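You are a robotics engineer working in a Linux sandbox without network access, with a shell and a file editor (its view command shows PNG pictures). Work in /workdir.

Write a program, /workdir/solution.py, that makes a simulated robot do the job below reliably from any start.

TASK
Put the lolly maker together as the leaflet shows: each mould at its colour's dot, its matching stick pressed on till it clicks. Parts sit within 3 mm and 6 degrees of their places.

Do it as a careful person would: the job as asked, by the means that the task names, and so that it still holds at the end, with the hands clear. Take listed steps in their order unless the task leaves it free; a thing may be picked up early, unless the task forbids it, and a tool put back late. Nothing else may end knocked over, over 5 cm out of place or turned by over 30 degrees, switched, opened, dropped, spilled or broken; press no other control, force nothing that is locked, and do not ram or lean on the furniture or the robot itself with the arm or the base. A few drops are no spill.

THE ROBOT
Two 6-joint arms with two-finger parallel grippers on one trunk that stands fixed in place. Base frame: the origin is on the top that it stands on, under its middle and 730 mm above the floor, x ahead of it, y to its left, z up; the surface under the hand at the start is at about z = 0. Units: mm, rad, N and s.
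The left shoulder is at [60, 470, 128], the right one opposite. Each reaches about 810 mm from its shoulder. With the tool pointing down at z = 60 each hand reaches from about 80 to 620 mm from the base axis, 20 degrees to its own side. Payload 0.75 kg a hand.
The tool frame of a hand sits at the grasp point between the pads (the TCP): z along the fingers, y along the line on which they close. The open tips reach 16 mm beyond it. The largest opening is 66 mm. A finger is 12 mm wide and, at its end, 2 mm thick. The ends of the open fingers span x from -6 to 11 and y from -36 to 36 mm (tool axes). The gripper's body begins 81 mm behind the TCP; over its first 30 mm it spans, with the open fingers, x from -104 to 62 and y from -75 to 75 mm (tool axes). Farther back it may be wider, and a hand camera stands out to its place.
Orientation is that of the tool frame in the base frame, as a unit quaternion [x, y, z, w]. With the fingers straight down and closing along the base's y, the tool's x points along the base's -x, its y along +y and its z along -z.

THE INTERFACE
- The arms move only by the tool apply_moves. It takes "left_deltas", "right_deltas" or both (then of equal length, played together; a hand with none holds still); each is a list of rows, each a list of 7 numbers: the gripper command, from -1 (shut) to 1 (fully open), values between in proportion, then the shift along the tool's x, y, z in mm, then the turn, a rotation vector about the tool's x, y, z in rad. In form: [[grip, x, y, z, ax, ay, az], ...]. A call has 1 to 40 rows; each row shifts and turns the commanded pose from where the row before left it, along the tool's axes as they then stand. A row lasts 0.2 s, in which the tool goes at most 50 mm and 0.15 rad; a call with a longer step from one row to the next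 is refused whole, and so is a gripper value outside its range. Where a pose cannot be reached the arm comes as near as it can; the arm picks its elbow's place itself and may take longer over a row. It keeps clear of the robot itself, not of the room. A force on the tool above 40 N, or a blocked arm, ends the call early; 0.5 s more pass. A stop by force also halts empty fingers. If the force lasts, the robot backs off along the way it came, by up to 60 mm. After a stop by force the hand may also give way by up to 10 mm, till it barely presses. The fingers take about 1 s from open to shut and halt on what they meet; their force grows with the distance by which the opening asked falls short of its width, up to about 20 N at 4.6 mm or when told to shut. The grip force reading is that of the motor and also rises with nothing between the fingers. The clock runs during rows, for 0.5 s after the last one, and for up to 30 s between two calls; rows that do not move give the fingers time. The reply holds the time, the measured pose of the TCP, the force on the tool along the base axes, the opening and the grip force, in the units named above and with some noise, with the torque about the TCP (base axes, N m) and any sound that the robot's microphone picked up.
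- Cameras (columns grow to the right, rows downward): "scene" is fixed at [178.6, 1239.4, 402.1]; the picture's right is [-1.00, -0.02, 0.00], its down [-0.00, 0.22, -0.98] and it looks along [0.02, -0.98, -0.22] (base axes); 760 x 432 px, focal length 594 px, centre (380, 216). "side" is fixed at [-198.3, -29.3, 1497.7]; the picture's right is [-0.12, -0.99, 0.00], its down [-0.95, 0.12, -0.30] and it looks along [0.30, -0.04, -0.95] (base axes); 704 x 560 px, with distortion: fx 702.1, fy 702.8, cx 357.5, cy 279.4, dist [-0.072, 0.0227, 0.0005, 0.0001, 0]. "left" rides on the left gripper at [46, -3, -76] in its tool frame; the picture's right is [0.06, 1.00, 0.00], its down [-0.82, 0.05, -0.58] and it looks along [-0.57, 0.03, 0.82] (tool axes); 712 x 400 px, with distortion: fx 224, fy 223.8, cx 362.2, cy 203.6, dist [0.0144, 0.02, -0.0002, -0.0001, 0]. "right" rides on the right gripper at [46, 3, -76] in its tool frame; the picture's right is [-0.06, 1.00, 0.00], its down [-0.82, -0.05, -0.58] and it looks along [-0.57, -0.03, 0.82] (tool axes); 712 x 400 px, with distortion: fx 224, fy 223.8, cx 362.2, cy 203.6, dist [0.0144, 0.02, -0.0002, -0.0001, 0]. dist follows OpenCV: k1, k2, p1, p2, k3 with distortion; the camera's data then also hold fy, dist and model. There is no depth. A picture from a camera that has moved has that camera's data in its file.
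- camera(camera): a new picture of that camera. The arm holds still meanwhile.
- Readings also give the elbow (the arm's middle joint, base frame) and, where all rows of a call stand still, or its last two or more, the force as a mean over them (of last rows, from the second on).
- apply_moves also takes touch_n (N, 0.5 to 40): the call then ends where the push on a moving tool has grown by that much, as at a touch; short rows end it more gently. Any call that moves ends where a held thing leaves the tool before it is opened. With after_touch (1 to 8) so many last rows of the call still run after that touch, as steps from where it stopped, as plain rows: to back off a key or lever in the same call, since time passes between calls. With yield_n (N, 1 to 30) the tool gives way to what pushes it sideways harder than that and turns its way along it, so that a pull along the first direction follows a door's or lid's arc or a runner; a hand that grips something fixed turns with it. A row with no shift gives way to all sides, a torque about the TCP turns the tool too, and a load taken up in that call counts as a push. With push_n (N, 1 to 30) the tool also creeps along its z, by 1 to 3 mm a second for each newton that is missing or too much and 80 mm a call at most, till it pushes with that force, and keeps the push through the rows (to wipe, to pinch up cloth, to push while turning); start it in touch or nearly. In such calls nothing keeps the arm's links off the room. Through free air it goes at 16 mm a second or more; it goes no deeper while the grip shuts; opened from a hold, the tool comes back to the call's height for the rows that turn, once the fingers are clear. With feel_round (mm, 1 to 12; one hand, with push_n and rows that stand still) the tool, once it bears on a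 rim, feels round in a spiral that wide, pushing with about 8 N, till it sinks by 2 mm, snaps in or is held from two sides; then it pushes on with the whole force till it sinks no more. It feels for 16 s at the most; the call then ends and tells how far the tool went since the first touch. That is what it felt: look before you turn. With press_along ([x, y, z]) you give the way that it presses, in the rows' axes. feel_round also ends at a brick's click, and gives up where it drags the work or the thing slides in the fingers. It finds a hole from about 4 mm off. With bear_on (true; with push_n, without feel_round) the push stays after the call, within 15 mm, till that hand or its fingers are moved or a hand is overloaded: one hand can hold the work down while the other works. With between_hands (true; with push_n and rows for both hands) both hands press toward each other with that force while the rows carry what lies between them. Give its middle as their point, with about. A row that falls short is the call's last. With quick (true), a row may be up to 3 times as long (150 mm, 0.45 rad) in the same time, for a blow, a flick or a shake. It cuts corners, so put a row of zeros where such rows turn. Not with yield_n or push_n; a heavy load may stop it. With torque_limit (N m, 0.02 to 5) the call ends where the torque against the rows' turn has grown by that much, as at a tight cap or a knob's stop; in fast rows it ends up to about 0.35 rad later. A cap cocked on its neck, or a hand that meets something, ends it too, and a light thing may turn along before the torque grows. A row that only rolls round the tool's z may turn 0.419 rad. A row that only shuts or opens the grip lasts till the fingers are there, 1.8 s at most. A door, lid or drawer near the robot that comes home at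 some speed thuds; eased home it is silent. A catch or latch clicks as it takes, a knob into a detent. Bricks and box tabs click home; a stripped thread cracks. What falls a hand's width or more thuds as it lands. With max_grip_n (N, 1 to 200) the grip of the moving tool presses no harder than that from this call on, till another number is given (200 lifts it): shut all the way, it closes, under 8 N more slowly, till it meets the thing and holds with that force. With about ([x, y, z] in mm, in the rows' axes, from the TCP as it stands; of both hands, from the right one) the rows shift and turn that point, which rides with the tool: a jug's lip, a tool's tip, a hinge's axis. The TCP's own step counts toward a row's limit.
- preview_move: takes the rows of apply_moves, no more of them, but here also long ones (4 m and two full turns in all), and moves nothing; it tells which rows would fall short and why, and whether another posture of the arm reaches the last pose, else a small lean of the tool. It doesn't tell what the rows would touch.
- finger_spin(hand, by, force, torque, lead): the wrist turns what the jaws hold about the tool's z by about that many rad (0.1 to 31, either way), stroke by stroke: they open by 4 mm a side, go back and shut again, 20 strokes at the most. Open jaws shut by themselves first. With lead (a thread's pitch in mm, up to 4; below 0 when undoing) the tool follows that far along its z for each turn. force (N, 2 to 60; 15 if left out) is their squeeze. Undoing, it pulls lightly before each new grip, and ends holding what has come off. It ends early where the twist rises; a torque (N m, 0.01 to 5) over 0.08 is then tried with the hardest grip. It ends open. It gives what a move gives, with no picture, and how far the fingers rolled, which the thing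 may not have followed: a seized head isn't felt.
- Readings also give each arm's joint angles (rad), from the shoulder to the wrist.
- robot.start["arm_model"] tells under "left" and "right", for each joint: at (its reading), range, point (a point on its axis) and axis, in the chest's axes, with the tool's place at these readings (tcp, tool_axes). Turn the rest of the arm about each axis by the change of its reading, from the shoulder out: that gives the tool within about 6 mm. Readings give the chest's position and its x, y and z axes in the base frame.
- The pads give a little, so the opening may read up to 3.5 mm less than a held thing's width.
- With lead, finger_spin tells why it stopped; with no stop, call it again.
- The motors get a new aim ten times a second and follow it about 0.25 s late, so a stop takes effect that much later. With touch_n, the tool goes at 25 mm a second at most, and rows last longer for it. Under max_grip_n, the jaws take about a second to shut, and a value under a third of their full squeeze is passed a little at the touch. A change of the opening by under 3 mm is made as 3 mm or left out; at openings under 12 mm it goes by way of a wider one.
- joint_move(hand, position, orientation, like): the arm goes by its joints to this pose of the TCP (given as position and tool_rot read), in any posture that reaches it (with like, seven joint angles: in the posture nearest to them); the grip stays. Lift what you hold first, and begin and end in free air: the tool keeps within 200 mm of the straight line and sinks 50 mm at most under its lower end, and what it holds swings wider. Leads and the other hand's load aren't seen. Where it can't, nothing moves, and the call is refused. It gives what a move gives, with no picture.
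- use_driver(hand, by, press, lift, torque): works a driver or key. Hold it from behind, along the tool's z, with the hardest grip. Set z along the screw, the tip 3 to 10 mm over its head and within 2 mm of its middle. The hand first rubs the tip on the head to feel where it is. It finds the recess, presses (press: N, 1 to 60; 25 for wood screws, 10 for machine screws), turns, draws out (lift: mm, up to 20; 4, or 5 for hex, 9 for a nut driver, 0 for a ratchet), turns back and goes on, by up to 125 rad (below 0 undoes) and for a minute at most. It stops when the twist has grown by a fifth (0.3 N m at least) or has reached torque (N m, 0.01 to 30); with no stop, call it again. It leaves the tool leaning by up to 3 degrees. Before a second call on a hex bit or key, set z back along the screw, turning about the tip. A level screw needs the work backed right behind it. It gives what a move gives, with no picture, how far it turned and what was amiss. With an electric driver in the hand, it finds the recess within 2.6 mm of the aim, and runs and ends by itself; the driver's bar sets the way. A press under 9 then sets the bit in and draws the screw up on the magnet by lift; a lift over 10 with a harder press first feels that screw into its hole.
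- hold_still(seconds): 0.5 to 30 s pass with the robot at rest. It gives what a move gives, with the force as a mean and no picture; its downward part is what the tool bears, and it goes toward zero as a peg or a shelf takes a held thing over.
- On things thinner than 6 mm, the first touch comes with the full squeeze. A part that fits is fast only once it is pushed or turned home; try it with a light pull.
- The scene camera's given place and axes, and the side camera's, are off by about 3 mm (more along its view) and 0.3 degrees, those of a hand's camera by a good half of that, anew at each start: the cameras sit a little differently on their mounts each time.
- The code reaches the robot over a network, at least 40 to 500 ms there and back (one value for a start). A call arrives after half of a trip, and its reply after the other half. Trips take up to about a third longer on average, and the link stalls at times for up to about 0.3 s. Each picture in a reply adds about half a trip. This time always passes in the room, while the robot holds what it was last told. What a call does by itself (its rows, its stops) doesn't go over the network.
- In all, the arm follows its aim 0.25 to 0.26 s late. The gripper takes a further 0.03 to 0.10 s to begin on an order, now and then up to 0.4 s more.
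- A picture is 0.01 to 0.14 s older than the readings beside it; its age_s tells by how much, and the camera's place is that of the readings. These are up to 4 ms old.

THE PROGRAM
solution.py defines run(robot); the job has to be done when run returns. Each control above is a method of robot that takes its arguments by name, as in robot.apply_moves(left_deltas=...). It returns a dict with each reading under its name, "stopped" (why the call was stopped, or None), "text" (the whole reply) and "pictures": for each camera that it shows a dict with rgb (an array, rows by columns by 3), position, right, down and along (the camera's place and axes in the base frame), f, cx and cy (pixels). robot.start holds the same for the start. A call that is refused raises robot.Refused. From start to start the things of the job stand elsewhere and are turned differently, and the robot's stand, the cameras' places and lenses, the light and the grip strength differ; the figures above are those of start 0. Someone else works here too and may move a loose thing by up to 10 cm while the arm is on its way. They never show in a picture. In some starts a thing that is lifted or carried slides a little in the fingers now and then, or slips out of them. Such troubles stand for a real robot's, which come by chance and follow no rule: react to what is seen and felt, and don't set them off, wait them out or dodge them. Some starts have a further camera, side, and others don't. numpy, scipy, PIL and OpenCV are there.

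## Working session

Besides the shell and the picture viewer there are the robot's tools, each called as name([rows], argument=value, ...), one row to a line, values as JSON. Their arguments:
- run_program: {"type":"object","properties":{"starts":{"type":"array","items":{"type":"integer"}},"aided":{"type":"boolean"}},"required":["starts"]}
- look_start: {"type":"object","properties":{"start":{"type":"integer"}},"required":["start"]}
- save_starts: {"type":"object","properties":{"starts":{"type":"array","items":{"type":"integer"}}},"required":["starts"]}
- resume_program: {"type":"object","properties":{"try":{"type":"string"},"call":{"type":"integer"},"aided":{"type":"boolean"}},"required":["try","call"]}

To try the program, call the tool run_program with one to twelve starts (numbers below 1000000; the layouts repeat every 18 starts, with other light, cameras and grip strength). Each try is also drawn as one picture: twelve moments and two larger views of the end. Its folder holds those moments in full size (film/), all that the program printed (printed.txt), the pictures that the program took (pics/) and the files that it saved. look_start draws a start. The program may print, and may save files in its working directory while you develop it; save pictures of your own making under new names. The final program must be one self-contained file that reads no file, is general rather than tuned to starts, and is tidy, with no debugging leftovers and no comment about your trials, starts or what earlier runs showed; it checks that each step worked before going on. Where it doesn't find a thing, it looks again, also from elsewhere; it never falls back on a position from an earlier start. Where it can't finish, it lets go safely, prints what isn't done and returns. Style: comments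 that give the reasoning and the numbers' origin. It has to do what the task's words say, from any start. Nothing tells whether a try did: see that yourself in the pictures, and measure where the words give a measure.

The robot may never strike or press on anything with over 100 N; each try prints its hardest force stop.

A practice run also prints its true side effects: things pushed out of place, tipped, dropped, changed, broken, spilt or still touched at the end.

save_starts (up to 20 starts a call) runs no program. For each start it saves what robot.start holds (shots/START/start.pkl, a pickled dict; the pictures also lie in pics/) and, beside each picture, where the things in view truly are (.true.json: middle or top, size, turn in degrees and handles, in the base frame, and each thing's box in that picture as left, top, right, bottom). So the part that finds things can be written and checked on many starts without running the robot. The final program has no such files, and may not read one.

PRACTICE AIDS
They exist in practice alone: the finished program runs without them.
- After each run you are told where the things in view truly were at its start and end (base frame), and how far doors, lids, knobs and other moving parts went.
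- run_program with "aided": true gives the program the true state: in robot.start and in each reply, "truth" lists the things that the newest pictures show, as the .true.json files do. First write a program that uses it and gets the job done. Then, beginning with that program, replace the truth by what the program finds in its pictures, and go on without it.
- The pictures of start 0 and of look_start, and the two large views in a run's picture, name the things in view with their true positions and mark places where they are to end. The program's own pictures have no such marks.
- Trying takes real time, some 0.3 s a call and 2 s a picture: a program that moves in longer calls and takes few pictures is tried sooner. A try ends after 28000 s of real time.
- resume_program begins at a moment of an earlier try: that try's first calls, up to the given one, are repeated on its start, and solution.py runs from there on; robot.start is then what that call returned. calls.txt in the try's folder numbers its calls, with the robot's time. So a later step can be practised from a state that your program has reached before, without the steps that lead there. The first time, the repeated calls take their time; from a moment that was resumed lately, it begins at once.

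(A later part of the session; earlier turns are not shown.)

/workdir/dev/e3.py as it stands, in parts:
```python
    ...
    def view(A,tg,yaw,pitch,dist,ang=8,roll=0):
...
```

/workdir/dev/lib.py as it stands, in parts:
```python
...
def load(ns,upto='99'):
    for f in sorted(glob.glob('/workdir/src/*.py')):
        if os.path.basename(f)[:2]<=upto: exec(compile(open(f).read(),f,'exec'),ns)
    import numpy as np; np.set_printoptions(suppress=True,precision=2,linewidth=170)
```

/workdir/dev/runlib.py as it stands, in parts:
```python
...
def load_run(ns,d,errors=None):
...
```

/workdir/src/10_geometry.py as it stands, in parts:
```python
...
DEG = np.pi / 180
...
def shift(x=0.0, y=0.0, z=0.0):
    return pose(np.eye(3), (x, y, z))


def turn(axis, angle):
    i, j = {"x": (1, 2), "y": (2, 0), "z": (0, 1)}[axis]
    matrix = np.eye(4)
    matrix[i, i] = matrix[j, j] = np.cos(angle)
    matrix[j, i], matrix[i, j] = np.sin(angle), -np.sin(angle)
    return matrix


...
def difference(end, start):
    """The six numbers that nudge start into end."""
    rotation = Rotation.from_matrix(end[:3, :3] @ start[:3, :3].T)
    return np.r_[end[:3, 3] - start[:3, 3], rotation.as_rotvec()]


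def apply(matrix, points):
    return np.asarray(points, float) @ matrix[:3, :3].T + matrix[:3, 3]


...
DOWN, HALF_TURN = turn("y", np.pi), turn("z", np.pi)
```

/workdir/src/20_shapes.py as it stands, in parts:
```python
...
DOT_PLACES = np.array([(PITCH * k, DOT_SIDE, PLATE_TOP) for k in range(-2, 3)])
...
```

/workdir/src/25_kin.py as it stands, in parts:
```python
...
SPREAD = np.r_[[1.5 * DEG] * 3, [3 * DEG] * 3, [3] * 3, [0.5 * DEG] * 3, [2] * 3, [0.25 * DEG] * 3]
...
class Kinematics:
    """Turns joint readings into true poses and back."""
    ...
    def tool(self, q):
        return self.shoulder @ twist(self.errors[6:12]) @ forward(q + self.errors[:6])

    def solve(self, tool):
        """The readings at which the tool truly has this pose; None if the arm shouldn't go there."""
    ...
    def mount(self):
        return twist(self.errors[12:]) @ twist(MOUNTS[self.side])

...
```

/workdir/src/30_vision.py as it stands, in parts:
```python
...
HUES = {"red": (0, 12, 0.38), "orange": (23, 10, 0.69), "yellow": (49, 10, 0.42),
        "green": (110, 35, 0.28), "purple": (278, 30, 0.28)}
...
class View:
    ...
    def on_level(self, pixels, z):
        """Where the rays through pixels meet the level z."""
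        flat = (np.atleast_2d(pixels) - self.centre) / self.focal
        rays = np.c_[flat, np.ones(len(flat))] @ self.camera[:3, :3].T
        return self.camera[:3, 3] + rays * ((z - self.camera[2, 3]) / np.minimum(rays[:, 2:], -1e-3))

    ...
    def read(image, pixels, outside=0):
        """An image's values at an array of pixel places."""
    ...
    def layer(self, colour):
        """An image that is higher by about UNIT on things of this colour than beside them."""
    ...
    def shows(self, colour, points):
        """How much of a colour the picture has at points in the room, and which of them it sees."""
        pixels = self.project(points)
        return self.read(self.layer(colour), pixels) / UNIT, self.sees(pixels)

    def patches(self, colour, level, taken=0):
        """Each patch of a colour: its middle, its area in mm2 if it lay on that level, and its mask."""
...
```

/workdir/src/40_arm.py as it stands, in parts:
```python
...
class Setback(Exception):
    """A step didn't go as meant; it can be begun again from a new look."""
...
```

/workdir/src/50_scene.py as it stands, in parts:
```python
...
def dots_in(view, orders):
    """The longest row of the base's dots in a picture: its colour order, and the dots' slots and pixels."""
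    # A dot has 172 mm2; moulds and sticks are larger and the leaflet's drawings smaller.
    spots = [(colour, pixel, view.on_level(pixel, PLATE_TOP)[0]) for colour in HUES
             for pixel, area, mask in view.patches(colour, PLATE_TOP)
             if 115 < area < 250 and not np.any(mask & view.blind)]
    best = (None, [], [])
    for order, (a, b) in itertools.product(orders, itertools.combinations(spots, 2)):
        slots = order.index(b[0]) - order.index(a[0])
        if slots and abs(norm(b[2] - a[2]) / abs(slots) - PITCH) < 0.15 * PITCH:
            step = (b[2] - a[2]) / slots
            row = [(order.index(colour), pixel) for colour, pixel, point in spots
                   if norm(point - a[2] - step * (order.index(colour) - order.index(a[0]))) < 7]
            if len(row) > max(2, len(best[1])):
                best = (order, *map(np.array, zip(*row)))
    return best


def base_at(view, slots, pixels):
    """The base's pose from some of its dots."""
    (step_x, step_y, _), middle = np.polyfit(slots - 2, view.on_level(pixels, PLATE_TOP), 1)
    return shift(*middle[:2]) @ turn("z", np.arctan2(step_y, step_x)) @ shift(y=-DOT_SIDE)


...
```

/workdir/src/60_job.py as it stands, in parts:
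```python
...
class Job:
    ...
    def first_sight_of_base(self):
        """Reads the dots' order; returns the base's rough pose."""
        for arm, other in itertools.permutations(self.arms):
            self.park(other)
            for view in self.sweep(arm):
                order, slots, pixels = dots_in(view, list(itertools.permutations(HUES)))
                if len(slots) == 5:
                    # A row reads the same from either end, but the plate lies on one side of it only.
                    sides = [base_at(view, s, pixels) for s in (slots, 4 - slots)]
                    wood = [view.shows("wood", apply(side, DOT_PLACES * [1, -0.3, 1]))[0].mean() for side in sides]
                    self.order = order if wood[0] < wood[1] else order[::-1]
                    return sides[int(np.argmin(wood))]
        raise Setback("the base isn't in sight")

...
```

```bash
cd /workdir && cat > dev/d2.py <<'EOF'
import sys; sys.path.insert(0,'dev'); import lib,runlib; lib.load(globals())
tiles=[]
for n in (0,10,1,2,3,8,9,11,13,14,15,17):
    log,arms,views=runlib.load_run(globals(),f'runs/008_start{n}',errors={'left':np.zeros(18),'right':np.zeros(18)})
    v=list(views.values())[0]
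    sp=[(c,p,a,v.on_level(p,16)[0]) for c in HUES for p,a,m in v.patches(c,16) if 50<a<250 and 190<v.on_level(p,16)[0][0]<330 and not np.any(m&v.blind)]
    hsv=cv2.cvtColor(cv2.GaussianBlur(v.rgb.astype(np.float32),(0,0),.6),cv2.COLOR_RGB2HSV)
    wood=v.layer('wood')>0
    print(n,[(c[0],int(a),*np.round(v.read(hsv,p[None])[0]*[1,100,1]).astype(int).tolist()) for c,p,a,_ in sp],'wood',np.round(np.percentile(hsv[wood]*[1,100,1],[5,50,95],axis=0)).astype(int).T.tolist())
    c=np.mean([p for _,p,_,_ in sp],0).astype(int)
    im=np.pad(v.rgb,((200,200),(200,200),(0,0)))[c[1]+200-30:c[1]+200+30,c[0]+200-90:c[0]+200+90]
    tiles.append(cv2.resize(im,None,fx=2.5,fy=2.5,interpolation=cv2.INTER_NEAREST))
cv2.imwrite('v/t.png',np.vstack([np.hstack(tiles[i:i+3]) for i in range(0,12,3)])[...,::-1])
EOF
python3 dev/d2.py
```

```text
0 [('r', 158, 1, 70, 182), ('o', 108, 24, 81, 210), ('y', 178, 48, 86, 213), ('g', 170, 104, 63, 146), ('p', 147, 280, 53, 143)] wood [[27, 30, 32], [47, 53, 59], [104, 140, 173]]
10 [('r', 137, 1, 69, 196), ('o', 85, 25, 80, 232), ('y', 154, 50, 83, 231), ('g', 160, 109, 62, 164), ('p', 152, 274, 55, 166)] wood [[29, 32, 35], [44, 50, 54], [104, 149, 185]]
1 [('o', 77, 25, 83, 223), ('y', 162, 49, 86, 227), ('g', 159, 107, 63, 159), ('p', 141, 275, 54, 158)] wood [[29, 32, 35], [43, 51, 55], [107, 147, 177]]
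2 [('r', 138, 1, 65, 215), ('o', 93, 25, 78, 250), ('y', 168, 50, 83, 251), ('g', 171, 108, 62, 178), ('p', 157, 274, 53, 178)] wood [[29, 33, 35], [43, 49, 54], [121, 164, 195]]
3 [('r', 156, 1, 69, 192), ('o', 89, 24, 77, 223), ('y', 156, 49, 78, 220), ('g', 148, 110, 57, 157), ('p', 155, 271, 53, 159)] wood [[28, 31, 35], [41, 49, 54], [101, 146, 186]]
8 [('r', 149, 1, 74, 192), ('o', 78, 25, 85, 223), ('o', 68, 21, 81, 139), ('y', 166, 48, 86, 224)] wood [[27, 30, 33], [46, 51, 55], [107, 145, 175]]
9 [('r', 167, 360, 72, 156), ('o', 108, 24, 81, 184), ('y', 169, 50, 81, 191), ('g', 157, 112, 56, 138), ('p', 169, 267, 54, 150)] wood [[28, 31, 33], [39, 46, 50], [83, 113, 133]]
11 [('r', 149, 0, 67, 218), ('o', 83, 24, 77, 249), ('y', 160, 48, 82, 252), ('g', 157, 106, 61, 176), ('p', 143, 277, 53, 176)] wood [[27, 31, 33], [43, 50, 56], [118, 164, 202]]
13 [('r', 146, 360, 72, 171), ('o', 91, 24, 83, 203), ('y', 170, 48, 86, 204), ('g', 153, 107, 61, 137), ('p', 146, 274, 55, 139)] wood [[26, 29, 32], [44, 51, 56], [98, 129, 159]]
14 [('r', 164, 1, 71, 198), ('o', 105, 23, 82, 231), ('o', 65, 29, 84, 123), ('y', 178, 47, 85, 235), ('g', 163, 106, 62, 158), ('p', 145, 278, 54, 156)] wood [[26, 29, 32], [46, 52, 57], [92, 147, 182]]
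15 [('r', 147, 1, 70, 183), ('o', 96, 24, 82, 218), ('y', 165, 48, 86, 218), ('g', 163, 108, 63, 153), ('p', 144, 275, 54, 149)] wood [[29, 31, 34], [46, 51, 57], [89, 135, 166]]
17 [('r', 158, 2, 72, 191), ('r', 83, 6, 48, 117), ('o', 106, 23, 82, 223), ('y', 181, 47, 87, 226), ('g', 173, 105, 65, 149), ('p', 152, 280, 53, 143)] wood [[27, 30, 33], [47, 54, 58], [107, 144, 175]]
```

View /workdir/v/t.png

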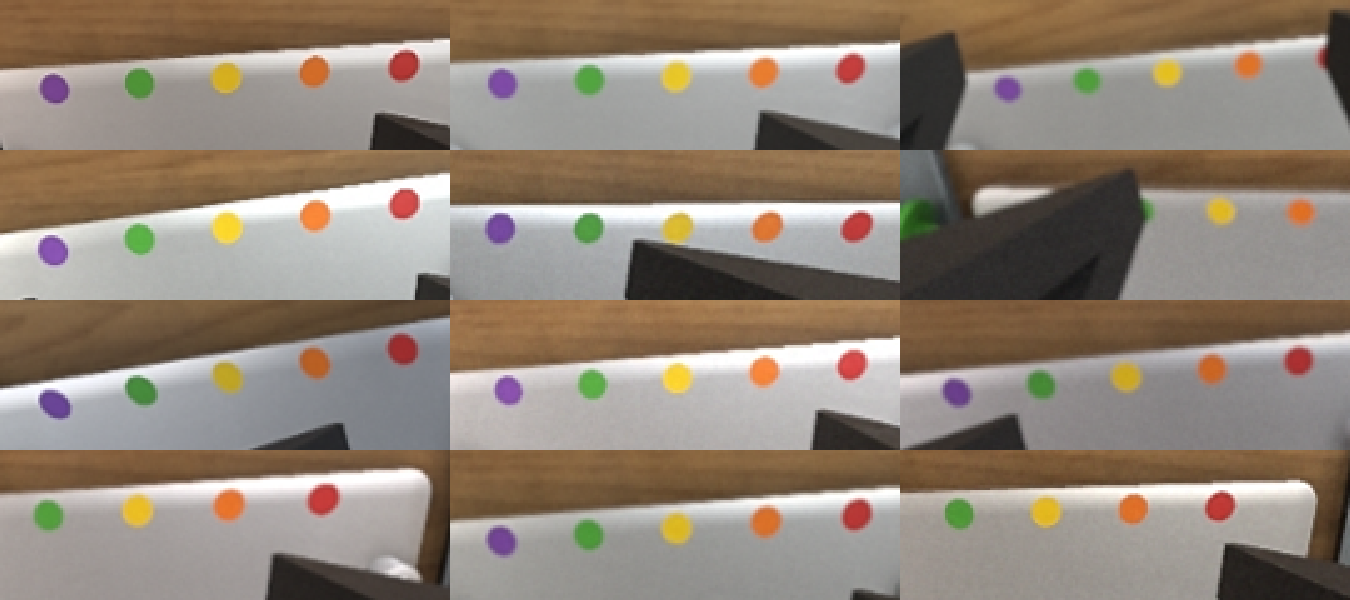

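```bash
cd /workdir && python3 - <<'EOF'
s=open('src/50_scene.py').read()
s=s.replace("""    # A dot has 172 mm2; moulds and sticks are larger and the leaflet's drawings smaller.
""","""    # A dot has 172 mm2, of which blur can leave a third in its full colour.
""").replace("if 115 < area < 250","if 50 < area < 250")
open('src/50_scene.py','w').write(s)
s=open('src/60_job.py').read()
a=s.index("                    wood = [view.shows"); b=s.index("        raise Setback(\"the base isn't in sight\")")
s=s[:a]+"""                    white = [view.shows("white", apply(side, DOT_PLACES + [0, 25, 0])) for side in sides]
                    if all(seen.sum() > 1 for _, seen in white):
                        side = int(np.argmax([np.median(values[seen]) for values, seen in white]))
                        self.order = order[::-1] if side else order
                        return sides[side]
"""+s[b:]
open('src/60_job.py','w').write(s)
EOF
cat > dev/d3.py <<'EOF'
import sys; sys.path.insert(0,'dev'); import lib,runlib; lib.load(globals())
for n in (0,10,1,2,3,8,9,11,13,14,15,17):
    log,arms,views=runlib.load_run(globals(),f'runs/008_start{n}',errors={'left':np.zeros(18),'right':np.zeros(18)})
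    out=[]
    for i,v in list(views.items())[:18]:
        order,slots,pixels=dots_in(v,list(itertools.permutations(HUES)))
        if len(slots)==5:
            sides=[base_at(v,s,pixels) for s in (slots,4-slots)]
            white=[v.shows("white", apply(side, DOT_PLACES + [0, 25, 0])) for side in sides]
            w=[round(float(np.median(a[b])),1) if b.sum()>1 else None for a,b in white]
            k=0 if (w[0] or 0)>(w[1] or 0) else 1
            out.append((i,''.join(c[0] for c in (order[::-1] if k else order)),w,sides[k][:2,3].round().tolist()))
    print(n,out[:3])
EOF
python3 dev/d3.py
python3 - <<'EOF'
import sys; sys.path.insert(0,'dev'); import lib,runlib,pickle; lib.load(globals())
log,arms,views=runlib.load_run(globals(),'runs/008_start0')
ref=pickle.load(open('runs/003_start0/cal.pkl','rb'))
print({k:np.shape(v) if not isinstance(v,dict) else list(v) for k,v in ref.items()})
for s in arms:
    print(s,(arms[s].errors/SPREAD).round(1)); print('   ',(np.array(ref[s])[:18]/SPREAD).round(1))
EOF
```

```text
0 [(5, 'roygp', [5.4, 4.0], [278.0, -92.0]), (15, 'roygp', [5.7, 4.2], [278.0, -94.0]), (18, 'roygp', [5.6, 4.1], [277.0, -92.0])]
10 [(5, 'roygp', [5.7, 4.2], [280.0, -64.0]), (15, 'roygp', [5.8, 4.3], [280.0, -67.0]), (24, 'roygp', [5.8, 4.4], [276.0, -54.0])]
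1 [(26, 'roygp', [5.8, 4.1], [331.0, -111.0])]
2 [(5, 'roygp', [5.9, 4.2], [272.0, -115.0]), (15, 'roygp', [5.9, 4.3], [256.0, -124.0]), (24, 'roygp', [5.6, 3.9], [260.0, -92.0])]
3 [(5, 'roygp', [4.7, 4.2], [289.0, 9.0]), (24, 'roygp', [5.3, 3.9], [286.0, 15.0])]
8 [(7, 'roygp', [5.8, 4.1], [329.0, -169.0]), (13, 'roygp', [5.9, 4.2], [342.0, -159.0])]
9 [(5, 'roygp', [5.4, 3.7], [275.0, -265.0]), (15, 'roygp', [5.1, 3.7], [255.0, -254.0])]
11 [(5, 'roygp', [5.8, 4.3], [285.0, -87.0]), (15, 'roygp', [5.9, 4.3], [286.0, -100.0]), (24, 'roygp', [5.9, 4.4], [278.0, -93.0])]
13 [(5, 'roygp', [5.3, 3.8], [290.0, -157.0]), (15, 'roygp', [5.4, 3.8], [276.0, -157.0]), (24, 'roygp', [6.1, 4.6], [277.0, -151.0])]
14 [(5, 'roygp', [5.6, 4.1], [272.0, -86.0]), (15, 'roygp', [5.6, 4.1], [278.0, -75.0]), (18, 'roygp', [5.4, 3.8], [270.0, -87.0])]
15 [(5, 'roygp', [5.5, 4.0], [267.0, -103.0]), (15, 'roygp', [5.6, 4.1], [265.0, -83.0]), (24, 'roygp', [5.9, 4.2], [286.0, -123.0])]
17 [(5, 'roygp', [5.5, 3.9], [278.0, -107.0]), (15, 'roygp', [5.8, 4.1], [283.0, -107.0]), (24, 'roygp', [5.7, 4.0], [292.0, -100.0])]
{'left': (18,), 'right': (18,), 'scale': ()}
left [-1.  -0.1 -0.5  1.3 -0.1 -0.7 -0.1 -0.3 -0.9  0.1  0.5 -0.3 -0.2  0.2 -0.8 -0.2  0.2 -0.1]
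    [-0.9 -0.2 -0.4  1.3 -0.1 -0.6  0.2  0.4 -0.6  0.5  1.  -0.1  0.4  0.2 -0.9 -0.8 -1.3 -0. ]
right [-0.   0.1 -0.  -0.1  0.3  0.3  0.1  0.3  0.3  0.1 -0.2 -0.  -0.6 -0.3 -0.2  0.3  0.7  0. ]
    [-0.2  0.1 -0.2 -0.1  0.4  0.2  0.5  1.6 -0.6  0.1 -0.2 -0.  -0.4 -0.2 -0.9 -0.3 -0.4  0. ]
```

```bash
cd /workdir && cat > dev/d4.py <<'EOF'
import sys; sys.path.insert(0,'dev'); import lib,runlib,pickle; lib.load(globals())
d,n=sys.argv[1],sys.argv[2]
log,arms,views=runlib.load_run(globals(),d)
ref=pickle.load(open(f'runs/003_start{n}/cal.pkl','rb'))
for s in arms:
    a=arms[s]; b=Kinematics(log[0][2],s); b.errors=np.array(ref[s])
    print(s,'mount',difference(a.mount(),b.mount())*[1,1,1,57,57,57])
    for x,y,z,yaw in((280,-90,80,0),(280,-90,80,90),(280,-90,80,180),(330,215*a.sign,60,0),(450,300*a.sign,30,60),(330,440*a.sign,30,0),(150,0,50,0)):
        q=a.solve(shift(x,y,z)@turn('z',yaw*DEG)@DOWN)
        if q is not None: print('  ',(x,y,z,yaw),difference(a.tool(q),b.tool(q))*[1,1,1,57,57,57])
EOF
python3 dev/d4.py runs/008_start0 0; sed -n 1,60p dev/offcal.py
```

```text
left mount [-1.57  0.19 -0.07  0.15  0.35 -0.  ]
# offline calibration from SfM poses: returns function giving true camera pose from the read one
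import sys; sys.path.insert(0,'dev')
from sfm import *
from explib import ik,SH
def T4(R,t):
    T=np.eye(4);T[:3,:3]=R;T[:3,3]=t;return T
def ex(v): return T4(Rot.from_rotvec(v[3:]).as_matrix(),v[:3])
def rz(a): return ex(np.array([0,0,0,0,0,a]))
def ry(a): return ex(np.array([0,0,0,0,a,0]))
def tr(*v): return T4(np.eye(3),v)
def fk(q): return rz(q[0])@ry(q[1])@tr(59.5,0,300)@ry(q[2])@tr(0,0,300)@rz(q[3])@ry(q[4])@tr(0,0,199.7)@rz(q[5])
def mounts():
    M={}
    for h in('left','right'):
        Ts=[]
        for i in range(18):
            d=pickle.load(open(f'shots/{i}/start.pkl','rb'))
            Ts.append(np.linalg.inv(T4(Rot.from_quat(d[h+'_tool_rot']).as_matrix(),d[h+'_position']))@T4(*pose(d['pictures'][h])))
        M[h]=T4(Rot.from_matrix([T[:3,:3] for T in Ts]).mean().as_matrix(),np.mean([T[:3,3] for T in Ts],0))
    return M
MOUNT=mounts()
def readq(h,p):
    T=T4(*pose(p))@np.linalg.inv(MOUNT[h]); return ik(h,T[:3,3],T[:3,:3])
def truecam(h,q,c): return tr(*SH[h])@ex(c[6:12])@fk(q+c[:6])@ex(c[12:18])@MOUNT[h]
def calib(run,shift=np.zeros(3)):
    L=pickle.load(open(run+'/log.pkl','rb')); PP,sd,M=pickle.load(open(run+'/poses.pkl','rb'))
    E=[e for e in L[1:] if e['cam'] in('left','right')]
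    Q=[readq(e['hand'],e['reply']['pictures'][e['cam']]) for e in E]
    pr=np.r_[np.full(6,.05),3,3,3,.01,.01,.01,2,2,2,.004,.004,.004]
    def f(x):
        r=[]
        for e,q,(R,t) in zip(E,Q,PP):
            T=truecam(e['hand'],q,x[:18] if e['hand']=='left' else x[18:36])
            r+=[(T[:3,3]-t*(1+x[36]))/.3,Rot.from_matrix(T[:3,:3]@R.T).as_rotvec()/.0006]
        return np.r_[np.concatenate(r),x[:18]/pr,x[18:36]/pr]
    s=least_squares(f,np.zeros(37),loss='soft_l1',x_scale=np.r_[pr,pr,.01])
    return dict(left=s.x[:18],right=s.x[18:36],scale=s.x[36])
if __name__=='__main__':
    np.set_printoptions(precision=4)
    print(MOUNT)
    for r in['runs/003_start0','runs/003_start10']:
        c=calib(r); print(c); pickle.dump(c,open(r+'/cal.pkl','wb'))Traceback (most recent call last):
  File "/workdir/dev/d4.py", line 8, in <module>
    for x,y,z,yaw in((280,-90,80,0),(280,-90,80,90),(280,-90,80,180),(330,215*a.sign,60,0),(450,300*a.sign,30,60),(330,440*a.sign,30,0),(150,0,50,0)):
                                                                              ^^^^^^
AttributeError: 'Kinematics' object has no attribute 'sign'
```

```bash
cd /workdir && sed -i 's/a=arms\[s\]; b=/a=arms[s]; a.sign=1 if s=="left" else -1; b=/' dev/d4.py && python3 dev/d4.py runs/008_start0 0
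```

```text
left mount [-1.57  0.19 -0.07  0.15  0.35 -0.  ]
   (330, 215, 60, 0) [-1.86 -3.63 -0.15 -0.02 -0.1   0.07]
   (450, 300, 30, 60) [-1.44 -4.22 -0.16 -0.08 -0.05  0.07]
   (330, 440, 30, 0) [-0.71 -3.65 -0.49 -0.14 -0.03  0.06]
   (150, 0, 50, 0) [-2.93 -2.74 -0.64  0.03 -0.22  0.07]
right mount [-0.77  0.09  1.22  0.15  0.26  0.  ]
   (280, -90, 80, 0) [-3.51 -3.42  1.48 -0.01  0.02  0.04]
   (280, -90, 80, 90) [-3.51 -3.42  1.48 -0.01  0.02  0.04]
   (280, -90, 80, 180) [-3.51 -3.42  1.48 -0.01  0.02  0.04]
   (330, -215, 60, 0) [-3.22 -3.18  1.56 -0.01  0.03  0.04]
   (450, -300, 30, 60) [-2.98 -2.3   1.58 -0.    0.03  0.04]
   (330, -440, 30, 0) [-2.6  -2.64  1.69  0.01  0.03  0.03]
   (150, 0, 50, 0) [-3.72 -4.15  1.51 -0.02  0.02  0.04]
```

```bash
cd /workdir && python3 - <<'EOF'
import sys; sys.path.insert(0,'dev'); import lib,runlib,pickle; lib.load(globals())
log,arms,views=runlib.load_run(globals(),'runs/008_start14')
vs=list(views.values())[-18:]
ims=[cv2.resize(v.rgb[::-1,::-1],None,fx=.6,fy=.6,interpolation=cv2.INTER_AREA) for v in vs]
cv2.imwrite('v/t.png',np.vstack([np.hstack(ims[i:i+3]) for i in range(0,18,3)])[...,::-1])
print(log[0][2]['truth'][0]); print(log[0][2]['truth'][-1])
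for n in range(18):
    import json
    T=json.load(open(f'shots/{n}/pics/000_scene.true.json')) if os.path.exists(f'shots/{n}/pics/000_scene.true.json') else None
    break
EOF
grep -i leaflet v/truth.txt | head -20; ls shots/0 shots/0/pics
```

```text
{'name': 'lolly maker base', 'centre': [280.0, -100.0, 32.0], 'size': [274.0, 100.0, 64.0], 'yaw': -90.0, 'tilt': 0, 'foot_top_z': [0.0, 64.0]}
{'name': 'lolly maker fittings tray', 'centre': [309.0, -431.0, 36.0], 'size': [320.0, 280.0, 71.0], 'yaw': -89.0, 'tilt': 0, 'foot_top_z': [0.0, 71.0]}
   leaflet [608.0, -100.0, 133.0] [420.0, 193.0, 265.0] -91.0 0 [0.0, 265.0] 
   leaflet [593.0, -75.0, 133.0] [420.0, 193.0, 265.0] -88.0 0 [0.0, 265.0] 
   leaflet [608.0, -136.0, 133.0] [420.0, 193.0, 265.0] -92.0 0 [0.0, 265.0] 
   leaflet [598.0, 19.0, 133.0] [420.0, 193.0, 265.0] -88.0 0 [0.0, 265.0] 
   leaflet [613.0, -31.0, 133.0] [420.0, 193.0, 265.0] -90.0 0 [0.0, 265.0] 
   leaflet [605.0, -124.0, 133.0] [420.0, 193.0, 265.0] -92.0 0 [0.0, 265.0] 
   leaflet [614.0, -74.0, 133.0] [420.0, 193.0, 265.0] -89.0 0 [0.0, 265.0] 
   leaflet [607.0, -65.0, 133.0] [420.0, 193.0, 265.0] -93.0 0 [0.0, 265.0] 
   leaflet [615.0, -74.0, 133.0] [420.0, 193.0, 265.0] -89.0 0 [0.0, 265.0] 
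   leaflet [537.0, -151.0, 133.0] [420.0, 193.0, 265.0] -93.0 0 [0.0, 265.0] 
   leaflet [594.0, 33.0, 133.0] [420.0, 193.0, 265.0] -87.0 0 [0.0, 265.0] 
   leaflet [603.0, -91.0, 133.0] [420.0, 193.0, 265.0] -89.0 0 [0.0, 265.0] 
   leaflet [600.0, -130.0, 133.0] [420.0, 193.0, 265.0] -88.0 0 [0.0, 265.0] 
   leaflet [610.0, -89.0, 133.0] [420.0, 193.0, 265.0] -92.0 0 [0.0, 265.0] 
   leaflet [595.0, -100.0, 133.0] [420.0, 193.0, 265.0] -90.0 0 [0.0, 265.0] 
   leaflet [604.0, -96.0, 133.0] [420.0, 193.0, 265.0] -89.0 0 [0.0, 265.0] 
   leaflet [609.0, -109.0, 133.0] [420.0, 193.0, 265.0] -91.0 0 [0.0, 265.0] 
   leaflet [596.0, -101.0, 133.0] [420.0, 193.0, 265.0] -89.0 0 [0.0, 265.0] 
shots/0:
pics
start.pkl

shots/0/pics:
000_left.json
000_left.png
000_left.true.json
000_right.json
000_right.png
000_right.true.json
000_scene.json
000_scene.png
000_scene.true.json
000_side.json
000_side.png
000_side.true.jsonTraceback (most recent call last):
  File "<stdin>", line 9, in <module>
NameError: name 'os' is not defined. Did you mean: 'vs'? Or did you forget to import 'os'?
```

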